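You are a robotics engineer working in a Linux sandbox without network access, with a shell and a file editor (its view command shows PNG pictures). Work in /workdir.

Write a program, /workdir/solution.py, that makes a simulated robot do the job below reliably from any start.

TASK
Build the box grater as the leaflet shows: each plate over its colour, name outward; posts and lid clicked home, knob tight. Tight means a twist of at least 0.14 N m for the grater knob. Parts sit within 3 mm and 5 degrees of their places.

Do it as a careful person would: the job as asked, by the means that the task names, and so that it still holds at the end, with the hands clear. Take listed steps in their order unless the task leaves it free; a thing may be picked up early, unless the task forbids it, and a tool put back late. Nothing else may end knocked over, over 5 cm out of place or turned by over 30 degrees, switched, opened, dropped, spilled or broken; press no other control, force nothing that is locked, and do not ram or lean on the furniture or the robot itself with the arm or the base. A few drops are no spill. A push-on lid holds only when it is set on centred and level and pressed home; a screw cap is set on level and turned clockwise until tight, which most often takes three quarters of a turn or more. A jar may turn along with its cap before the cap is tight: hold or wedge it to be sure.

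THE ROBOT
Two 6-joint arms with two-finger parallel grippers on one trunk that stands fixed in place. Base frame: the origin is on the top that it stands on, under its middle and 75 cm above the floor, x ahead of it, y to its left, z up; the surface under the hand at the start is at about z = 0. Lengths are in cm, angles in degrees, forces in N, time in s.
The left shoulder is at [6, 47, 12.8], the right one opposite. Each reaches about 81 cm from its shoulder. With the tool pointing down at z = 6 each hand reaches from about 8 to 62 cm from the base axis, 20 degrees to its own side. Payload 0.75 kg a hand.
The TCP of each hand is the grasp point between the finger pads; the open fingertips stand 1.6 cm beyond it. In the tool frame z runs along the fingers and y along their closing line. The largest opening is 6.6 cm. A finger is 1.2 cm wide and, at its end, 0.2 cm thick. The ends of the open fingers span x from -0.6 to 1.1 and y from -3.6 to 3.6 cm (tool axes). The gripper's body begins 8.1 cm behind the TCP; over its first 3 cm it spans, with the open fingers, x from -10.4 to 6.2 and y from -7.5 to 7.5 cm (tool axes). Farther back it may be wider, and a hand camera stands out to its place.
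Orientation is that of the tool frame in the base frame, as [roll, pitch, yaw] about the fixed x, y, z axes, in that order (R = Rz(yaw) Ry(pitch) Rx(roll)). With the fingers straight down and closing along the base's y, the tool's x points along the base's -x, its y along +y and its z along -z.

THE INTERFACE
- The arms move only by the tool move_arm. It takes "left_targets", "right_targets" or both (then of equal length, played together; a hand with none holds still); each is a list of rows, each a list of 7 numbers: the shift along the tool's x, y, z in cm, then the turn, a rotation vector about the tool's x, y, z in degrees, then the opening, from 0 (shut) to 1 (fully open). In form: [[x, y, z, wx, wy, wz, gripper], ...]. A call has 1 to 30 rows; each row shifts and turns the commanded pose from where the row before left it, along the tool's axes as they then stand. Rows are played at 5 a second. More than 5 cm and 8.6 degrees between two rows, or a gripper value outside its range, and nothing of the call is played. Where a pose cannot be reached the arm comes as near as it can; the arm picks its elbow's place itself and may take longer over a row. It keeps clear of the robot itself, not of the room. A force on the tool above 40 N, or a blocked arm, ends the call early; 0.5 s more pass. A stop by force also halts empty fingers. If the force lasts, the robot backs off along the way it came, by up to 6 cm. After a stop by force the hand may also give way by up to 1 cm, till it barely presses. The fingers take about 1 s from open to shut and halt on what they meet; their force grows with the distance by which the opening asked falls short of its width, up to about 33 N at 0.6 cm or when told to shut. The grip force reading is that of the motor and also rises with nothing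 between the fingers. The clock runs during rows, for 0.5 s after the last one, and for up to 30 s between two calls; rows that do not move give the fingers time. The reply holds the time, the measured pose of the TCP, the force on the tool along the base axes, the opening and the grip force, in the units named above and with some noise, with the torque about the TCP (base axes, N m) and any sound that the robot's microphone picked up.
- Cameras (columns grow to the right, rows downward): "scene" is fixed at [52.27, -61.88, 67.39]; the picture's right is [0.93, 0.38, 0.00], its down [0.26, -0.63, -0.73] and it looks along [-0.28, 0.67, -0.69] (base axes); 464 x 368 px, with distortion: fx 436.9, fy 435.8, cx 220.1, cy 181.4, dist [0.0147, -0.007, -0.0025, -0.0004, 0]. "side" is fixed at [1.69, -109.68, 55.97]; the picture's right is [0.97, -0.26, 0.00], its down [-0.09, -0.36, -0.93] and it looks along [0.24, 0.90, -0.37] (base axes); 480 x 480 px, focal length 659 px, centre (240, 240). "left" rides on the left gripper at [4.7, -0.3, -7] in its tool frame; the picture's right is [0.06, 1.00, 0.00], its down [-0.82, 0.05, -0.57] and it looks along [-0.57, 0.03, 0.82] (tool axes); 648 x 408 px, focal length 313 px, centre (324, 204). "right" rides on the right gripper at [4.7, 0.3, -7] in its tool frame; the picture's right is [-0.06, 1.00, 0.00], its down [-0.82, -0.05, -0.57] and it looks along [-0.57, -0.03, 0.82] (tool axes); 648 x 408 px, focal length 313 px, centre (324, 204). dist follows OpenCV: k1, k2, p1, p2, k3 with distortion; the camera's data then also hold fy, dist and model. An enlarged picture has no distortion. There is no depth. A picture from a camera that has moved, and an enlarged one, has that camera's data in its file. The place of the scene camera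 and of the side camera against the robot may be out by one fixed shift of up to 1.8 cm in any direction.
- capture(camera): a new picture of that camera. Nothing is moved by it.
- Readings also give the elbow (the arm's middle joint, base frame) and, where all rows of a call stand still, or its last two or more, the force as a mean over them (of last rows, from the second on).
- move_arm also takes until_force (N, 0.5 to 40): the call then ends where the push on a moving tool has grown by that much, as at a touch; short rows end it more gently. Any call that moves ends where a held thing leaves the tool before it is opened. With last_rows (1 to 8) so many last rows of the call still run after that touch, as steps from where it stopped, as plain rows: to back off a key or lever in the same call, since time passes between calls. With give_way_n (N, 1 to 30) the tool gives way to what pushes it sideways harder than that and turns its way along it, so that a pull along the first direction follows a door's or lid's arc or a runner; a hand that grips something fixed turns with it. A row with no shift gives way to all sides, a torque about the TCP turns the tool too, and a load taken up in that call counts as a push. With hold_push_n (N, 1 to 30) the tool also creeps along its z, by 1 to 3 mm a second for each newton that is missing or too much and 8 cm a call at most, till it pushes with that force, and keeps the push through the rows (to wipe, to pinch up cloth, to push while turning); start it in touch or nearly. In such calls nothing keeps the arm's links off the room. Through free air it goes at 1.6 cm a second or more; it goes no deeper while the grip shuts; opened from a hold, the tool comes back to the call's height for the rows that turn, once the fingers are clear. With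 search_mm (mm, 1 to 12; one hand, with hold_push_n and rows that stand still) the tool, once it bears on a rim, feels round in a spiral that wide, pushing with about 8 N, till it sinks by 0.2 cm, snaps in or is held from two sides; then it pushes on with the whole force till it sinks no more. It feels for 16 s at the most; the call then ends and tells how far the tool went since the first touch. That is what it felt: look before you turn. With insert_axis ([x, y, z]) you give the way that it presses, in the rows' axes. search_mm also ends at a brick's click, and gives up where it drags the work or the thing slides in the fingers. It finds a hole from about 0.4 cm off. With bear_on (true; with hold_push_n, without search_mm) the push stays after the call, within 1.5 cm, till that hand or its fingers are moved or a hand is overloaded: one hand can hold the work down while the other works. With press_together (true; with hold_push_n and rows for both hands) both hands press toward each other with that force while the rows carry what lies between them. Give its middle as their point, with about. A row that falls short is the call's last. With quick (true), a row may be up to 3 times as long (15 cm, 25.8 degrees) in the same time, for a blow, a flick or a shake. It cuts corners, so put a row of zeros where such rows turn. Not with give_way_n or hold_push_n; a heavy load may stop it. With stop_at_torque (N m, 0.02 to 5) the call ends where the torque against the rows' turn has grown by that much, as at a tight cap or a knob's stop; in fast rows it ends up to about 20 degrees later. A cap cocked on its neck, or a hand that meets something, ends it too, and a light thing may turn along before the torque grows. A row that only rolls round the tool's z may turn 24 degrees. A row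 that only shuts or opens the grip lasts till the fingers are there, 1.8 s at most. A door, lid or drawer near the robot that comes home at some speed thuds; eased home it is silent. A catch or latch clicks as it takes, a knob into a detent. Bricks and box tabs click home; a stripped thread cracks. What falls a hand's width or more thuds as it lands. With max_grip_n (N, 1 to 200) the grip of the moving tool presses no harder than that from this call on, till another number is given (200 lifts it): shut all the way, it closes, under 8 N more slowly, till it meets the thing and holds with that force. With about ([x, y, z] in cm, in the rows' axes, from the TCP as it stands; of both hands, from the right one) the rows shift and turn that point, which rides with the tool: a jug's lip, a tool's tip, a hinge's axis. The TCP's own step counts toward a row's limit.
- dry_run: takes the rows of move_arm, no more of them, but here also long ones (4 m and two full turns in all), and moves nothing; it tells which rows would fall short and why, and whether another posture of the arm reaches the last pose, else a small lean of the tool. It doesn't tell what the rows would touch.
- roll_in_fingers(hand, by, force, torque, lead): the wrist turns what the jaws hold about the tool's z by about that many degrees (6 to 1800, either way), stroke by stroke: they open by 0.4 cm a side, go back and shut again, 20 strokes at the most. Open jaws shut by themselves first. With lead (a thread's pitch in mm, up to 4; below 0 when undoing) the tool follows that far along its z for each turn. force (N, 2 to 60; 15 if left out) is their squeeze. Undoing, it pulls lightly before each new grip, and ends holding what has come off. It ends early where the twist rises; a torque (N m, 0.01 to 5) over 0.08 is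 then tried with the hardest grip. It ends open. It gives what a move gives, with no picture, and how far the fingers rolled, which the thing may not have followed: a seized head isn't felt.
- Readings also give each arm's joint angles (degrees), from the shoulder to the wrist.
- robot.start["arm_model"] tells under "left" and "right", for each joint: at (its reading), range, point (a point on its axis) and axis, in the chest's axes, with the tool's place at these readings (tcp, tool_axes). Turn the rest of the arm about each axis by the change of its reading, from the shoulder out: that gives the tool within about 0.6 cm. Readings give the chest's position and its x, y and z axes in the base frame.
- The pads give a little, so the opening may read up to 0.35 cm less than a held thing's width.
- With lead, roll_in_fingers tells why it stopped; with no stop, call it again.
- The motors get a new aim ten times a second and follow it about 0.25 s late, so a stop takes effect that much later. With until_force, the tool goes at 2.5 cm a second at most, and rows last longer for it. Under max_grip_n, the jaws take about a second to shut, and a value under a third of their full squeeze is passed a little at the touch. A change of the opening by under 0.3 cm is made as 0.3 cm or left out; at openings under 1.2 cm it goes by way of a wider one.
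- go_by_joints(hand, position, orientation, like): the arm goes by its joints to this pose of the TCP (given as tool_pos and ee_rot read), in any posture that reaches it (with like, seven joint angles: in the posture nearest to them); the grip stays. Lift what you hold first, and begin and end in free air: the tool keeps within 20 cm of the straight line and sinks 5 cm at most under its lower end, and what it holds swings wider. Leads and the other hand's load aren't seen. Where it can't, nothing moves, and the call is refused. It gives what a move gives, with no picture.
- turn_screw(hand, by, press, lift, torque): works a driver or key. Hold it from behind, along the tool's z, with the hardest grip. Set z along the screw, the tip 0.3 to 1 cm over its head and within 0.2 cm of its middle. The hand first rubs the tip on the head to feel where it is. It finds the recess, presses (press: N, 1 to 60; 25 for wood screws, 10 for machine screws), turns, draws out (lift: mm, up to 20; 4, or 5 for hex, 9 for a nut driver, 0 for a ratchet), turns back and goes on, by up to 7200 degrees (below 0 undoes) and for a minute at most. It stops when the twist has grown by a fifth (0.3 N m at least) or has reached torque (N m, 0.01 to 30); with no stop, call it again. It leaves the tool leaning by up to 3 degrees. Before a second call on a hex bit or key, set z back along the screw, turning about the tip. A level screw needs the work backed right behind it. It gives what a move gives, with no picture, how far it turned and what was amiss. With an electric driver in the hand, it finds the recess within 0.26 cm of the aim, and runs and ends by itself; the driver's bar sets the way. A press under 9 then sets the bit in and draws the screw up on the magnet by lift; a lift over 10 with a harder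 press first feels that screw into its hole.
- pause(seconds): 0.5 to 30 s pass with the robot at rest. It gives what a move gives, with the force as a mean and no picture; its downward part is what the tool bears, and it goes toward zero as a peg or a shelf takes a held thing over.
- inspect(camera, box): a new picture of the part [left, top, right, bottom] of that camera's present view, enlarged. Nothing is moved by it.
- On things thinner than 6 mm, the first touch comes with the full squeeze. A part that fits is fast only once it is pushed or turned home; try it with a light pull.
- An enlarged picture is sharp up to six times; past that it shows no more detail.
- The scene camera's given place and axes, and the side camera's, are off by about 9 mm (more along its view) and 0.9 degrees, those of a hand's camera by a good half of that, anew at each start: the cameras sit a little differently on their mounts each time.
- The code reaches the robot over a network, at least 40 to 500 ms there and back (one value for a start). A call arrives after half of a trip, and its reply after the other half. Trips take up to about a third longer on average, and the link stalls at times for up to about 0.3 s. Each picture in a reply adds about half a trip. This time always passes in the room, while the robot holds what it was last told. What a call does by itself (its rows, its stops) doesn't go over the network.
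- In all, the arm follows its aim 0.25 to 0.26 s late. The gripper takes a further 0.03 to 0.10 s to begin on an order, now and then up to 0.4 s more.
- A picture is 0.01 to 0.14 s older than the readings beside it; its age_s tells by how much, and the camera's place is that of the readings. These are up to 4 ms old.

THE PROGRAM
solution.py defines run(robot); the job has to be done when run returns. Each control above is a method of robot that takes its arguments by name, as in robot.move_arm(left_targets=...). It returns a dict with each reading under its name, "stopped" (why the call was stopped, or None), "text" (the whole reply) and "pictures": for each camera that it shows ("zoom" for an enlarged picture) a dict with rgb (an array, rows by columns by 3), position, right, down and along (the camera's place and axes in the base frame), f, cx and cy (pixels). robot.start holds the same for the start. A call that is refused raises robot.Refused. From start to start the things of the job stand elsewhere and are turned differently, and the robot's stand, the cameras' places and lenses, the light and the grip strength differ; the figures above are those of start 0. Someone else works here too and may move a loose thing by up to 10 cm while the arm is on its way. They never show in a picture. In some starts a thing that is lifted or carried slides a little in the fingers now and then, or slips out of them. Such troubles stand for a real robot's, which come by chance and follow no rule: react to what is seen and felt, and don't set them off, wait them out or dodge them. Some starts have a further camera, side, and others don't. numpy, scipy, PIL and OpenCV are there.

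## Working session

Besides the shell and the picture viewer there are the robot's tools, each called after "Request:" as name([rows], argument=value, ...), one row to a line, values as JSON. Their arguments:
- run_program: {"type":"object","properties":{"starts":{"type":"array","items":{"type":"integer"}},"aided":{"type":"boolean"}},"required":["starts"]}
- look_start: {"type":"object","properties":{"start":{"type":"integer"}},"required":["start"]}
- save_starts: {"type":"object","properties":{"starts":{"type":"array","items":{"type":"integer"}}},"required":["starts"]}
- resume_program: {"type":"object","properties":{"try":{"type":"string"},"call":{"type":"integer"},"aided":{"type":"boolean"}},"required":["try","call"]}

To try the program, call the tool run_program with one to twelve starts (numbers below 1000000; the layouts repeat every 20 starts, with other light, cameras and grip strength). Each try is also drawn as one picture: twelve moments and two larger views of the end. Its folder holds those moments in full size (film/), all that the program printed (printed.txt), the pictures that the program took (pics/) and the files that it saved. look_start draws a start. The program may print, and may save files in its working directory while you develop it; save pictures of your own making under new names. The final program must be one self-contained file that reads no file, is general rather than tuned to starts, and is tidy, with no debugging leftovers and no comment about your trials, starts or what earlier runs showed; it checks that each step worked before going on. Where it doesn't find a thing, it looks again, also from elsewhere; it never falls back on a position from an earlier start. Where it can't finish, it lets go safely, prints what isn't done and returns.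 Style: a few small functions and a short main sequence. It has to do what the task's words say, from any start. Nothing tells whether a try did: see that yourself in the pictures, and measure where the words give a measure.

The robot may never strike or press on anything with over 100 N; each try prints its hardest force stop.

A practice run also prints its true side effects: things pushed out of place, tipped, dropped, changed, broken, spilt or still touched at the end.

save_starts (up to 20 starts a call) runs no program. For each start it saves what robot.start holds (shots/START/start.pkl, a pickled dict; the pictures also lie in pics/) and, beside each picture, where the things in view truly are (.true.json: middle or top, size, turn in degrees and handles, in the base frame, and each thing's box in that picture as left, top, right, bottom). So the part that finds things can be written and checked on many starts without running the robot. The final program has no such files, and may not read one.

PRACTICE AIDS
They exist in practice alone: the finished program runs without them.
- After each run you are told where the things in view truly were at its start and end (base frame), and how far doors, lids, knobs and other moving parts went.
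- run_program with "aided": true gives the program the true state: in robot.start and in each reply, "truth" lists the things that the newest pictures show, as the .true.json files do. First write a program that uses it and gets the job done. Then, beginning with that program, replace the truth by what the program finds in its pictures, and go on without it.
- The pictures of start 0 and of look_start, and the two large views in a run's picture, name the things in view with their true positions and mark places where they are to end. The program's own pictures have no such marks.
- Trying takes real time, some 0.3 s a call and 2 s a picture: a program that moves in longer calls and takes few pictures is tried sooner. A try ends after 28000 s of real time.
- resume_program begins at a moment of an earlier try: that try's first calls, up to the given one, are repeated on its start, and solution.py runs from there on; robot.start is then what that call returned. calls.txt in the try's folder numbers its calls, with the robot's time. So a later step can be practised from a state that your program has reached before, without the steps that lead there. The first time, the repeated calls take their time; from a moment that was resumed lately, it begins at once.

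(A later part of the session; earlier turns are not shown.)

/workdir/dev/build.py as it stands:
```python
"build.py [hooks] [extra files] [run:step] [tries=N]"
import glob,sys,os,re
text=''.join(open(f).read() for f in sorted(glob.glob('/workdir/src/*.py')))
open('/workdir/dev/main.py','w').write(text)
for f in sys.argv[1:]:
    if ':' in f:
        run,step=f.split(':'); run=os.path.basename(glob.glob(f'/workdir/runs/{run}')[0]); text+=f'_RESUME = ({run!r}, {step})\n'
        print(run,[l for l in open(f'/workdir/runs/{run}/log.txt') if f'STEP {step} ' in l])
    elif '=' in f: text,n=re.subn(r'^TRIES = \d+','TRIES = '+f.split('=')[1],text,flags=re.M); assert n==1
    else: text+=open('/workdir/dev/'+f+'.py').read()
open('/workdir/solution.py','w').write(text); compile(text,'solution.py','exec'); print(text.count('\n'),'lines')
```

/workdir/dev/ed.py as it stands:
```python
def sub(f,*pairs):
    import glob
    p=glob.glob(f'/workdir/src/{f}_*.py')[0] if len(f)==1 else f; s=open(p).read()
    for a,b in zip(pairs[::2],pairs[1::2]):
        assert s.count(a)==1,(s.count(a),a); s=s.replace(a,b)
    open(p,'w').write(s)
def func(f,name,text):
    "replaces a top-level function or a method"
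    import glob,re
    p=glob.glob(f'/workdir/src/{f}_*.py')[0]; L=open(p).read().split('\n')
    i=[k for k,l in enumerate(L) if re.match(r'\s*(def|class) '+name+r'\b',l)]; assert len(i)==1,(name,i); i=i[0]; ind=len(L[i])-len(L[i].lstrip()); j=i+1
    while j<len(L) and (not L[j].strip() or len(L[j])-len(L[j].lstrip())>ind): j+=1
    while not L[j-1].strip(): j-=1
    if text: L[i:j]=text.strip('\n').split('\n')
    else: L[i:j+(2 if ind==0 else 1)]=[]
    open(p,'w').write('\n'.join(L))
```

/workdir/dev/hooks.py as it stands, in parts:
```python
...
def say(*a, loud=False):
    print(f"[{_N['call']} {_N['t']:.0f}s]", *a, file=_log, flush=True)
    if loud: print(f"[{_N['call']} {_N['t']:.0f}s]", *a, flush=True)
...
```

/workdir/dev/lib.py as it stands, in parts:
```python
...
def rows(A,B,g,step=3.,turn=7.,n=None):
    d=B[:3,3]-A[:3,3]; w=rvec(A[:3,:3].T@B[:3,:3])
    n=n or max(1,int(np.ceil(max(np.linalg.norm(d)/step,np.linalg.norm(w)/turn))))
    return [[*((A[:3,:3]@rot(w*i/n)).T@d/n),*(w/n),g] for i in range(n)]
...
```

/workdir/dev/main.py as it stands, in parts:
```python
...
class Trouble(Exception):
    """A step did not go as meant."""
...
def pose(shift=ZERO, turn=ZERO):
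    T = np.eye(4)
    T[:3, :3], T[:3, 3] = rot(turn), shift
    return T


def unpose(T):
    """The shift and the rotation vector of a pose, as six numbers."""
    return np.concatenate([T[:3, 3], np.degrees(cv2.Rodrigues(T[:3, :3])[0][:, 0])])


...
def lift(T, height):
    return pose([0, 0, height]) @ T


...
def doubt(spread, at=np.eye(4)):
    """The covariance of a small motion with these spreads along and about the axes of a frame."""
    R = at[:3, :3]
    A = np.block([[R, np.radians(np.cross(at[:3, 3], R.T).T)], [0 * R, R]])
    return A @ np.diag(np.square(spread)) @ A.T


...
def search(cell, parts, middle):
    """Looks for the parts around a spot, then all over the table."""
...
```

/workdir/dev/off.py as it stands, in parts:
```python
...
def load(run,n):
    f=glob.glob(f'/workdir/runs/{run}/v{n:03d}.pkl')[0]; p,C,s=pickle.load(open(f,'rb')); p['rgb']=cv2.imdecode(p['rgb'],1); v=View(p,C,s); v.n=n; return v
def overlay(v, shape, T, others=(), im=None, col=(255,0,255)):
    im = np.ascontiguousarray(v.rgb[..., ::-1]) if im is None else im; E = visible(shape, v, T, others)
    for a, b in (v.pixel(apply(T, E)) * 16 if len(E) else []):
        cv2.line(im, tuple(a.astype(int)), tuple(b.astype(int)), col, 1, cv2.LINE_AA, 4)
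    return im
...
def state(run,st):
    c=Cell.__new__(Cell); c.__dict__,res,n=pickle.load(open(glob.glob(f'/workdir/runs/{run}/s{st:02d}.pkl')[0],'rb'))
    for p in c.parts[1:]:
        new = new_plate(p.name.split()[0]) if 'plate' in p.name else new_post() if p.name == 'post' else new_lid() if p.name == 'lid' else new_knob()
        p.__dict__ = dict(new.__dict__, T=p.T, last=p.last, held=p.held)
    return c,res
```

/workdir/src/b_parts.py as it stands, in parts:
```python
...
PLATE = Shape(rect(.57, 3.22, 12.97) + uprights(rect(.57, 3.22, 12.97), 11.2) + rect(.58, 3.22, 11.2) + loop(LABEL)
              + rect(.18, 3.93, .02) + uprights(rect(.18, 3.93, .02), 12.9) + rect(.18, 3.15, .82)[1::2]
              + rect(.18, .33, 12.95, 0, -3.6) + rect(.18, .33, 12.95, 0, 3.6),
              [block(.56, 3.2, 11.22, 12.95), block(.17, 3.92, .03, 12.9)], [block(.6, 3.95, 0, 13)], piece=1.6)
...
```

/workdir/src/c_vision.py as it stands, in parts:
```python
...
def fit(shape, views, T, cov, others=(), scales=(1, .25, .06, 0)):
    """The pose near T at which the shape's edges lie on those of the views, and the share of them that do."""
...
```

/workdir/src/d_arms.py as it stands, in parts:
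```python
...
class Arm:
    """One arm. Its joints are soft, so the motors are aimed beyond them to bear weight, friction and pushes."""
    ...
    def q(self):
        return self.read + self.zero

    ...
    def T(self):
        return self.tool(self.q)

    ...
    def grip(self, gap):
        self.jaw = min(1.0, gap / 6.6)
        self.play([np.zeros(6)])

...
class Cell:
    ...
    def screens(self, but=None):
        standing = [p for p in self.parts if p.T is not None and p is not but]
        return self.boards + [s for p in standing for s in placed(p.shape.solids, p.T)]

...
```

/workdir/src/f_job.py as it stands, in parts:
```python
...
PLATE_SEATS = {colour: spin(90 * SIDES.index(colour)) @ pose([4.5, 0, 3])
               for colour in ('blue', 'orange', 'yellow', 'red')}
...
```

```bash
cd /workdir; for r in 67 71; do echo == $r; dev/lg 056_start$r 0 2000 170 | grep -B22 -A14 "not over its" | grep -v "fit watch"; done; echo == 69; dev/lg 056_start69 0 2000 170 | grep -E "find knob|confirm knob" | head -8
```

```text
== 67
[166 379s] held [ 0.18 -0.03 -0.18 0.77 -1.15 -0.16]
[171 390s] push [-0.01 -0.03 -0.13 -0.07 -0.02 0.01] 0.0 z 16.47
[172 391s] push [ 0. 0. -0.02 -0.05 0. -0. ] -0.0 z 14.88
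[173 394s] push [ 0.02 0.04 -0.1 -0.04 0.12 -0.37] -0.0 z 10.3
[174 396s] push [-0.08 -0.01 -0.12 -0.25 0.19 0.01] -0.0 z 4.28
[175 398s] push [-0.02 0.07 0.38 0.25 0.07 0.2 ] -2.0 z 3.18
[179 403s] fit confirm plate [48] [ 0.1 -0.3 0.07 -0.99 -0.01 0.04] 1.0 16 at [35.99 -7.45 3.25]
[179 403s] STEP 9 install orange plate
[179 403s] take orange plate right z [ 0.06 -0.17 -0.98] x [-0.01 0.99 -0.17]
[182 412s] fit confirm plate [49] [ 0.15 -0.3 0.18 -1.28 -0.59 -0.22] 1.0 32 at [ 26.04 -25.42 0.93]
[185 417s] gap 1.1 grip 24.9
[188 425s] fit measure plate [50] [ 0.01 0.22 -0.04 0.47 -0.12 -0.04] 1.0 31 at [ 31.59 -11.62 20.29]
[188 425s] held [-0.11 0.02 0.06 0.13 -0.47 0.02]
[193 437s] fit align plate [51, 52] [ 0.32 -0.02 -0.03 1.25 -0.3 -0.58] 0.83 46 at [ 31.3 -12.04 18.35]
[193 437s] fit align plate [51, 52] [ 0.34 -0.02 1.65 0.87 -1.28 -1.54] 0.9 40 at [ 31.3 -12.05 20.03]
[193 437s] fit align plate [51, 52] [ 0.32 -2.93 1.21 -13.49 -0.4 -0.41] 0.79 42 at [ 31.29 -12.04 19.22]
[193 437s] fit align plate [51, 52] [ 0.3 3.14 0.43 15.83 -0.23 -1.76] 0.87 46 at [ 31.34 -12.02 18.37]
[193 437s] fit align plate [51, 52] [ 0.24 1.22 -0.55 4.05 -0.61 -1.44] 0.65 34 at [ 38.66 -12.03 20.17]
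[193 437s] fit align plate [51, 52] [-0.07 -1.2 -0.72 -3.93 0.8 0.75] 0.63 38 at [ 23.88 -11.57 19.93]
[193 437s] held [-0.08 -0.06 -1.66 1.52 -0.87 1.31]
[194 442s] TROUBLE install orange plate Trouble('the orange plate is not over its place')
[197 445s] fit measure plate [53] [ 0.07 0.5 -0.22 1.25 -0.35 -0.64] 0.84 43 at [ 31.8 -11.85 20.1 ]
[197 445s] fit measure plate [53] [ 0.02 -0.26 -1.59 -1.94 -0.44 1.04] 1.0 37 at [ 31.05 -11.78 18.74]
[197 445s] fit measure plate [53] [-0.15 -1.5 -0.69 -8.88 0.66 0.03] 0.88 43 at [ 32.73 -11.57 19.61]
[197 445s] fit measure plate [53] [ 0.12 0.55 -1.09 0.04 -1.03 0.47] 0.88 40 at [ 28.87 -11.92 19.5 ]
[197 445s] fit measure plate [53] [ 0.1 0.83 -0.73 -1.31 -0.68 1.12] 0.89 28 at [ 37.59 -11.89 21.47]
[197 445s] fit measure plate [53] [ 0.02 0.13 -0.14 -0.58 -0.41 -0.31] 0.76 29 at [ 26.15 -11.85 21.57]
[197 445s] held [ 0.15 0.03 1.59 0.24 1.97 -1.04]
[202 457s] fit align plate [54, 55] [-0.03 0.18 -0.05 2.03 0.36 -0.18] 0.87 46 at [ 31.48 -11.96 18.25]
[202 457s] fit align plate [54, 55] [-0.01 0.16 1.67 2.03 -0.09 -0.97] 0.92 40 at [ 31.46 -11.98 19.96]
[202 457s] fit align plate [54, 55] [ -0.01 -2.94 0.31 -12.64 0.59 0.36] 0.85 46 at [ 31.49 -11.94 18.26]
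[202 457s] fit align plate [54, 55] [-0.06 3.29 0.43 17.24 0.77 -0.4 ] 0.85 46 at [ 31.49 -11.95 18.26]
[202 457s] fit align plate [54, 55] [ 0.12 -2. 0.74 -5.04 0.2 -0.13] 0.53 45 at [ 35.18 -12.13 19.57]
== 71
[199 447s] push [-0.11 0.04 0.24 -0.03 0.01 -0.12] -2.0 z 3.04
[203 452s] fit confirm plate [53] [ 0.27 -0.47 0.31 -0.5 -0.44 0.29] 1.0 17 at [ 31.81 -16.28 3.35]
[203 452s] STEP 10 install yellow plate
[203 452s] take yellow plate right z [ 0.08 0.36 -0.93] x [ 0. -0.93 -0.36]
[205 457s] fit confirm plate [54] [ 0.14 0.47 0.23 1.8 -0.87 -0.62] 1.0 32 at [ 34.5 -30.1 0.98]
[208 462s] gap 1.1 grip 23.3
[211 471s] fit measure plate [55] [-0.06 0.59 0.52 1.21 -0.02 0.05] 0.76 29 at [31.29 -7.05 20.86]
[211 471s] fit measure plate [55] [-0.05 -0.41 1.31 1.88 0.28 0.12] 0.8 41 at [32.3 -7.01 21.65]
[211 471s] fit measure plate [55] [ 0.04 -0.24 0.18 1.67 -0.23 -0.2 ] 0.84 37 at [35.18 -6.84 20.95]
[211 471s] fit measure plate [55] [ 0.02 -0.48 -0.04 -8.19 -0.91 -1.14] 0.88 25 at [29.22 -7.02 20.62]
[211 471s] fit measure plate [55] [-0.25 1.53 0.13 7.07 -0.06 1.66] 0.87 38 at [36.53 -7.1 21.25]
[211 471s] fit measure plate [55] [ 0.02 -0.62 0.43 -2.29 -0.13 0.36] 1.0 12 at [26.62 -7.08 22.08]
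[211 471s] held [ 0.05 -0.24 -0.02 -0.19 -22.93 -1.69]
[216 484s] fit align plate [56, 57] [-0.01 -0.89 -0.09 -4.2 0.07 0.36] 0.79 42 at [35.06 -7.11 19.74]
[216 484s] fit align plate [56, 57] [-0.27 -1.29 0.12 -5.15 0.45 -1. ] 0.73 37 at [35.42 -7.35 20.03]
[216 484s] fit align plate [56, 57] [ 0.55 2.01 -0.37 10.55 -1.7 -0.22] 0.73 41 at [35.49 -6.63 19.41]
[216 484s] fit align plate [56, 57] [-0.15 1.49 -0.95 6.15 0.07 -1.46] 0.96 46 at [29.5 -7.39 18.64]
[216 484s] fit align plate [56, 57] [-0.15 2.84 0.22 7.32 0.61 -0.58] 0.71 38 at [37.51 -7.34 20.64]
[216 484s] fit align plate [56, 57] [-0.27 -1.68 0.72 -8.82 1.02 -1.7 ] 0.92 39 at [29.8 -7.4 20.28]
[216 484s] held [ 0.41 -0.16 0.97 0.39 21.15 1.42]
[217 489s] TROUBLE install yellow plate Trouble('the yellow plate is not over its place')
[219 490s] fit measure plate [58] [ 0.09 0.06 0.19 1.06 -0.1 0.09] 1.0 29 at [29.61 -7.16 19.48]
[219 490s] held [-0.23 0.07 -0.12 -0.11 1.06 -0.06]
[224 502s] fit align plate [59, 60] [ 0.02 -0.21 0.13 -1.15 0.01 -0.36] 0.98 45 at [32.12 -7.56 18.22]
[224 502s] held [ 0. 0.02 -0.13 0.12 -1.15 0.34]
[228 511s] push [ 0.14 -0.12 -0.01 -0.09 -0.04 0.25] 0.0 z 16.59
[229 513s] push [ 0.12 0.02 -0.02 0.04 -0.3 0.11] -0.0 z 14.88
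[230 515s] push [ 0.11 -0.1 0.02 -0.24 -0.25 0.04] -0.0 z 10.42
[231 518s] push [ 0.14 -0.03 -0.12 -0.12 -0.18 0.12] -0.0 z 4.28
[232 520s] push [ 0.22 -0.13 0.4 -0.45 -0.31 -0.09] -2.0 z 3.2
[236 525s] fit confirm plate [61] [-0.14 0.1 -0.17 1.12 -0.22 -0.46] 1.0 17 at [31.94 -7.17 3.03]
[236 525s] STEP 11 install red plate
[236 525s] take red plate right z [ 0.05 0.16 -0.99] x [-0.02 -0.99 -0.16]
== 69
[38 91s] find knob 17 [27.32 22.32 0. ] [26.86 15.84 1.21 -1.28 -0.64 -0. ] 0.9
[40 95s] find knob 18 [26.84 15.88 3.11] [26.79 16.01 1.27 0.21 -0.1 0. ] 0.8
[40 95s] fit confirm knob [18] [ 0.01 -0. -0.01 0. -0.12 -0. ] 1.0 44 at [26.8 16. 1.26]
[299 626s] fit confirm knob [69] [-0.9 -0.06 0.71 0.11 -1.03 -0. ] 0.29 52 at [25.9 15.95 1.96]
[301 632s] find knob 70 [26.8 16. 3.16] [ 22.8 13.19 1.16 77.54 48.07 -95.84] 0.9
[303 636s] find knob 71 [26.8 16. 0. ] [21.31 10.42 0.99 -5.69 -2.9 -0.05] 1.8
[305 640s] find knob 72 [21.22 10.6 2.88] [21.13 10.86 1.1 -0.26 -0.71 -0. ] 0.9
[305 640s] fit confirm knob [72] [-0. 0. 0.01 0.01 0. -0. ] 1.0 44 at [21.13 10.86 1.11]
```

```bash
cd /workdir; python3 dev/off.py 2 056_start67:51r 52r 056_start71:55r 55 58 54
```

```text
(no output)
```

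View /workdir/dev/m1.png

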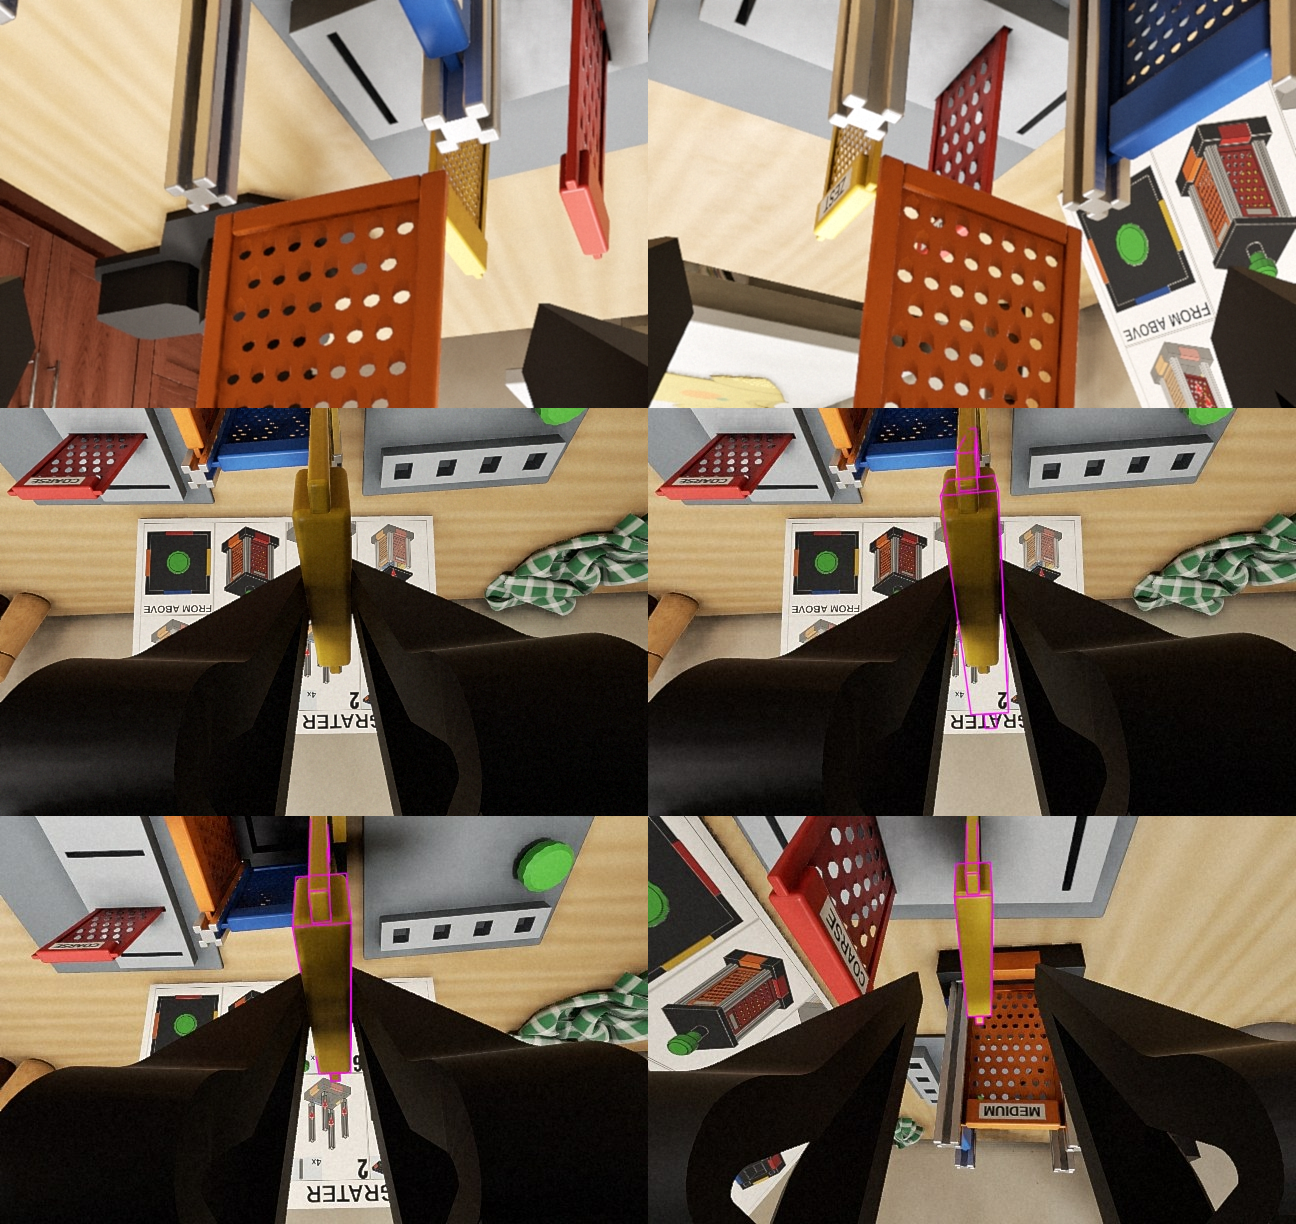

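```bash
cd /workdir/dev; cat > t19.py <<'E'
import re,glob,sys,numpy as np
np.set_printoptions(precision=2,suppress=True,linewidth=200)
for b in sys.argv[1:]:
  D={}
  for f in sorted(glob.glob(f'/workdir/runs/{b}_*/log.txt')):
    who=None
    for l in open(f):
        m=re.search(r'fit (measure|align) (\w+) \[([\d, ]+)\]',l)
        if m: who=m.groups()
        m=re.search(r'  held \[(.*)\]',l)
        if m:
            x=np.array(m.group(1).split(),float); D.setdefault(who[:2],[]).append(x)
            if np.linalg.norm(x[:3])>.9 or np.linalg.norm(x[3:])>5: print('  ',f.split('/')[-2],who,x)
  for k,v in sorted(D.items()): print(b,k,len(v),np.percentile(np.abs(v),90,axis=0))
E
python3 t19.py 055 056
```

```text
   055_start31 ('align', 'plate', '73, 74') [ 0.22  0.17  0.94 -0.54  1.82  1.23]
   055_start52 ('align', 'post', '40, 41') [ 0.53  0.06 -0.25 -1.4  -5.11 -1.4 ]
   055_start52 ('align', 'post', '46, 47') [0.74 0.02 1.04 0.27 1.45 0.13]
   055_start52 ('measure', 'plate', '65') [ 0.23 -0.11  0.95  0.03  2.81  0.02]
   055_start63 ('measure', 'plate', '60') [-1.16  0.03 -0.31 -0.18  3.32 -0.82]
055 ('align', 'knob') 13 [0.48 0.26 0.31 0.57 1.33 0.48]
055 ('align', 'lid') 12 [0.26 0.14 0.11 1.41 1.49 1.54]
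055 ('align', 'plate') 50 [0.29 0.29 0.22 0.92 1.65 0.59]
055 ('align', 'post') 50 [0.22 0.18 0.25 1.44 1.95 0.89]
055 ('measure', 'knob') 14 [0.12 0.17 0.2  0.29 1.7  0.25]
055 ('measure', 'lid') 12 [0.13 0.14 0.11 0.82 1.91 0.33]
055 ('measure', 'plate') 50 [0.19 0.2  0.31 0.57 1.81 0.37]
055 ('measure', 'post') 50 [0.23 0.13 0.12 0.51 0.96 0.49]
   056_start67 ('align', 'plate', '51, 52') [-0.08 -0.06 -1.66  1.52 -0.87  1.31]
   056_start67 ('measure', 'plate', '53') [ 0.15  0.03  1.59  0.24  1.97 -1.04]
   056_start71 ('measure', 'plate', '55') [  0.05  -0.24  -0.02  -0.19 -22.93  -1.69]
   056_start71 ('align', 'plate', '56, 57') [ 0.41 -0.16  0.97  0.39 21.15  1.42]
056 ('align', 'knob') 14 [0.43 0.3  0.36 0.49 1.21 0.43]
056 ('align', 'lid') 12 [0.16 0.17 0.22 1.76 1.01 1.24]
056 ('align', 'plate') 50 [0.27 0.24 0.2  1.08 2.   0.59]
056 ('align', 'post') 48 [0.17 0.19 0.2  1.07 1.74 0.97]
056 ('measure', 'knob') 16 [0.29 0.21 0.34 0.33 1.07 0.2 ]
056 ('measure', 'lid') 12 [0.13 0.16 0.09 0.61 1.96 0.25]
056 ('measure', 'plate') 50 [0.16 0.19 0.4  0.57 2.08 0.45]
056 ('measure', 'post') 48 [0.2  0.15 0.12 0.47 0.83 0.42]
```

```bash
cd /workdir/dev; cat > t20.py <<'E'
from off import *
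run='056_start71'; c,res=state(run,10); v=load(run,55); arm=c.right; A=v.C@inv(arm.mount); p=[q for q in c.parts if 'yellow' in q.name][0]
S=c.screens(p); T0=lift(c.grater.T@PLATE_SEATS['yellow'],17.4); held=inv(A)@T0; print(unpose(held))
v2=load(run,58); A2=v2.C@inv(arm.mount)
F=fit(PLATE,[v2],A2@held,doubt([.5,.1,.5,.5,3,.5],inv(held)),S); print(F.share,F.count,unpose(inv(A2)@F.T@inv(held)))
true=inv(A2)@F.T
F=fit(PLATE,[v],A@true,doubt([.05,.05,.05,.2,.5,.2],inv(held)),S); print('true',F.share,F.count,unpose(inv(A)@F.T@inv(held)))
ims=[overlay(v,PLATE,F.T,S),overlay(v,PLATE,T0,S)]
for sp in ([.25,.08,.25,.5,2,.5],np.hypot([.25,.08,.25,.5,2,.5],[.4,0,.4,0,2,0]),np.hypot([.25,.08,.25,.5,2,.5],[1,0,1,1,6,1])):
    F=fit(PLATE,[v],T0,doubt(sp,inv(held)),S); print(F.share,F.count,unpose(inv(A)@F.T@inv(held))); ims.append(overlay(v,PLATE,F.T,S))
cv2.imwrite('m1.png',np.hstack([cv2.resize(i[:330,270:390],None,fx=2.5,fy=2.5) for i in ims]))
E
python3 t20.py
```

```text
[   4.11    0.02   11.26 -116.5  -116.59   20.87]
1.0 29 [ 0.35 -0.17  0.79  0.03 -0.08 -0.45]
true 1.0 30 [ 0.33 -0.17  0.79  0.   -0.06 -0.45]
1.0 30 [ 0.34 -0.17  0.72  0.03  0.53 -0.32]
1.0 31 [ 0.32 -0.16  0.78 -0.05  0.16 -0.54]
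1.0 31 [ 0.32 -0.16  0.77 -0.92  0.3  -0.26]
```

View /workdir/dev/m1.png

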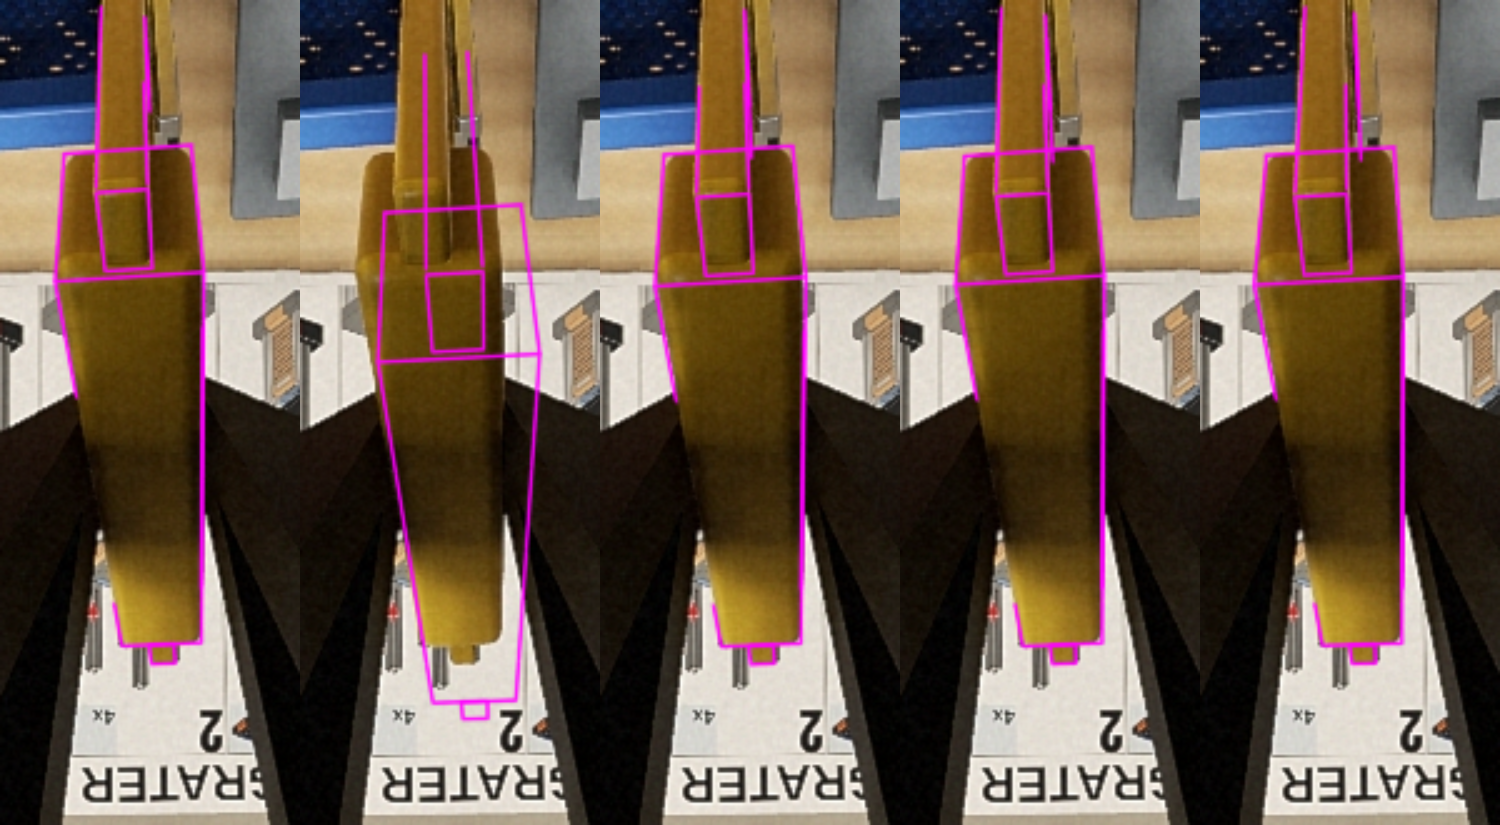

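```bash
cd /workdir/dev; python3 - <<'E'
from ed import *
func('f','held_fit','''
def held_fit(cell, arm, views, spread):
    """Fits the held part to the views; it may have slid or pivoted between the fingers."""
    def trial(pivot, slid):
        cov = doubt(np.hypot(spread, slid * np.array([1, .15, 1, 1, 6, 1])), inv(part.held))
        seen = fit(part.shape, views, arm.T @ pose(turn=[0, pivot, 0]) @ part.held, cov, cell.screens())
        change = unpose(inv(arm.T) @ seen.T @ inv(part.held))
        return seen.count * (seen.share - .75) - norm(change / [.45, .45, .45, 10, 10, 10]), seen

    part = arm.part
    trials = [trial(0, 0)]
    if trials[0][1].share < .97:
        trials += [trial(0, .4)] + [trial(pivot, 1) for pivot in (0, -15, 15, -30, 30)]
    seen = max(trials, key=first)[1]
    if seen.share < .55:
        raise Trouble(f'the {part.name} is not seen well')
    part.held = inv(arm.T) @ seen.T
''')
E
cat > drop.py <<'E'
_play, _armed, _left = Arm.play, {}, {}
_rng = np.random.default_rng(int(_tm.time() * 1000) % 2 ** 31)
_rise = rise
def rise(cell, arm):
    part = arm.part
    if _left.setdefault(id(part), int(_rng.random() < _DROPS[part.name.split()[-1]])) > 0:
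        _left[id(part)] -= 1; _armed[arm.side] = int(_rng.integers(6, 19))
    _rise(cell, arm)
def play(self, rows, **how):
    n = _armed.get(self.side)
    if n is None or not self.part: return _play(self, rows, **how)
    if n >= len(rows):
        _armed[self.side] = max(1, n - len(rows)); return _play(self, rows, **how)
    del _armed[self.side]; _play(self, rows[:n], **how)
    say('DROP', self.part.name, unpose(self.T @ self.part.held), loud=True); self.grip(self.gap + .9); self.grip(0); self.aim = None
    raise Trouble('dropped on purpose')
Arm.play = play
_DROPS = dict(post=.2, plate=.2, lid=.4, knob=.7)
E
python3 build.py hooks drop
```

```text
1506 lines
```

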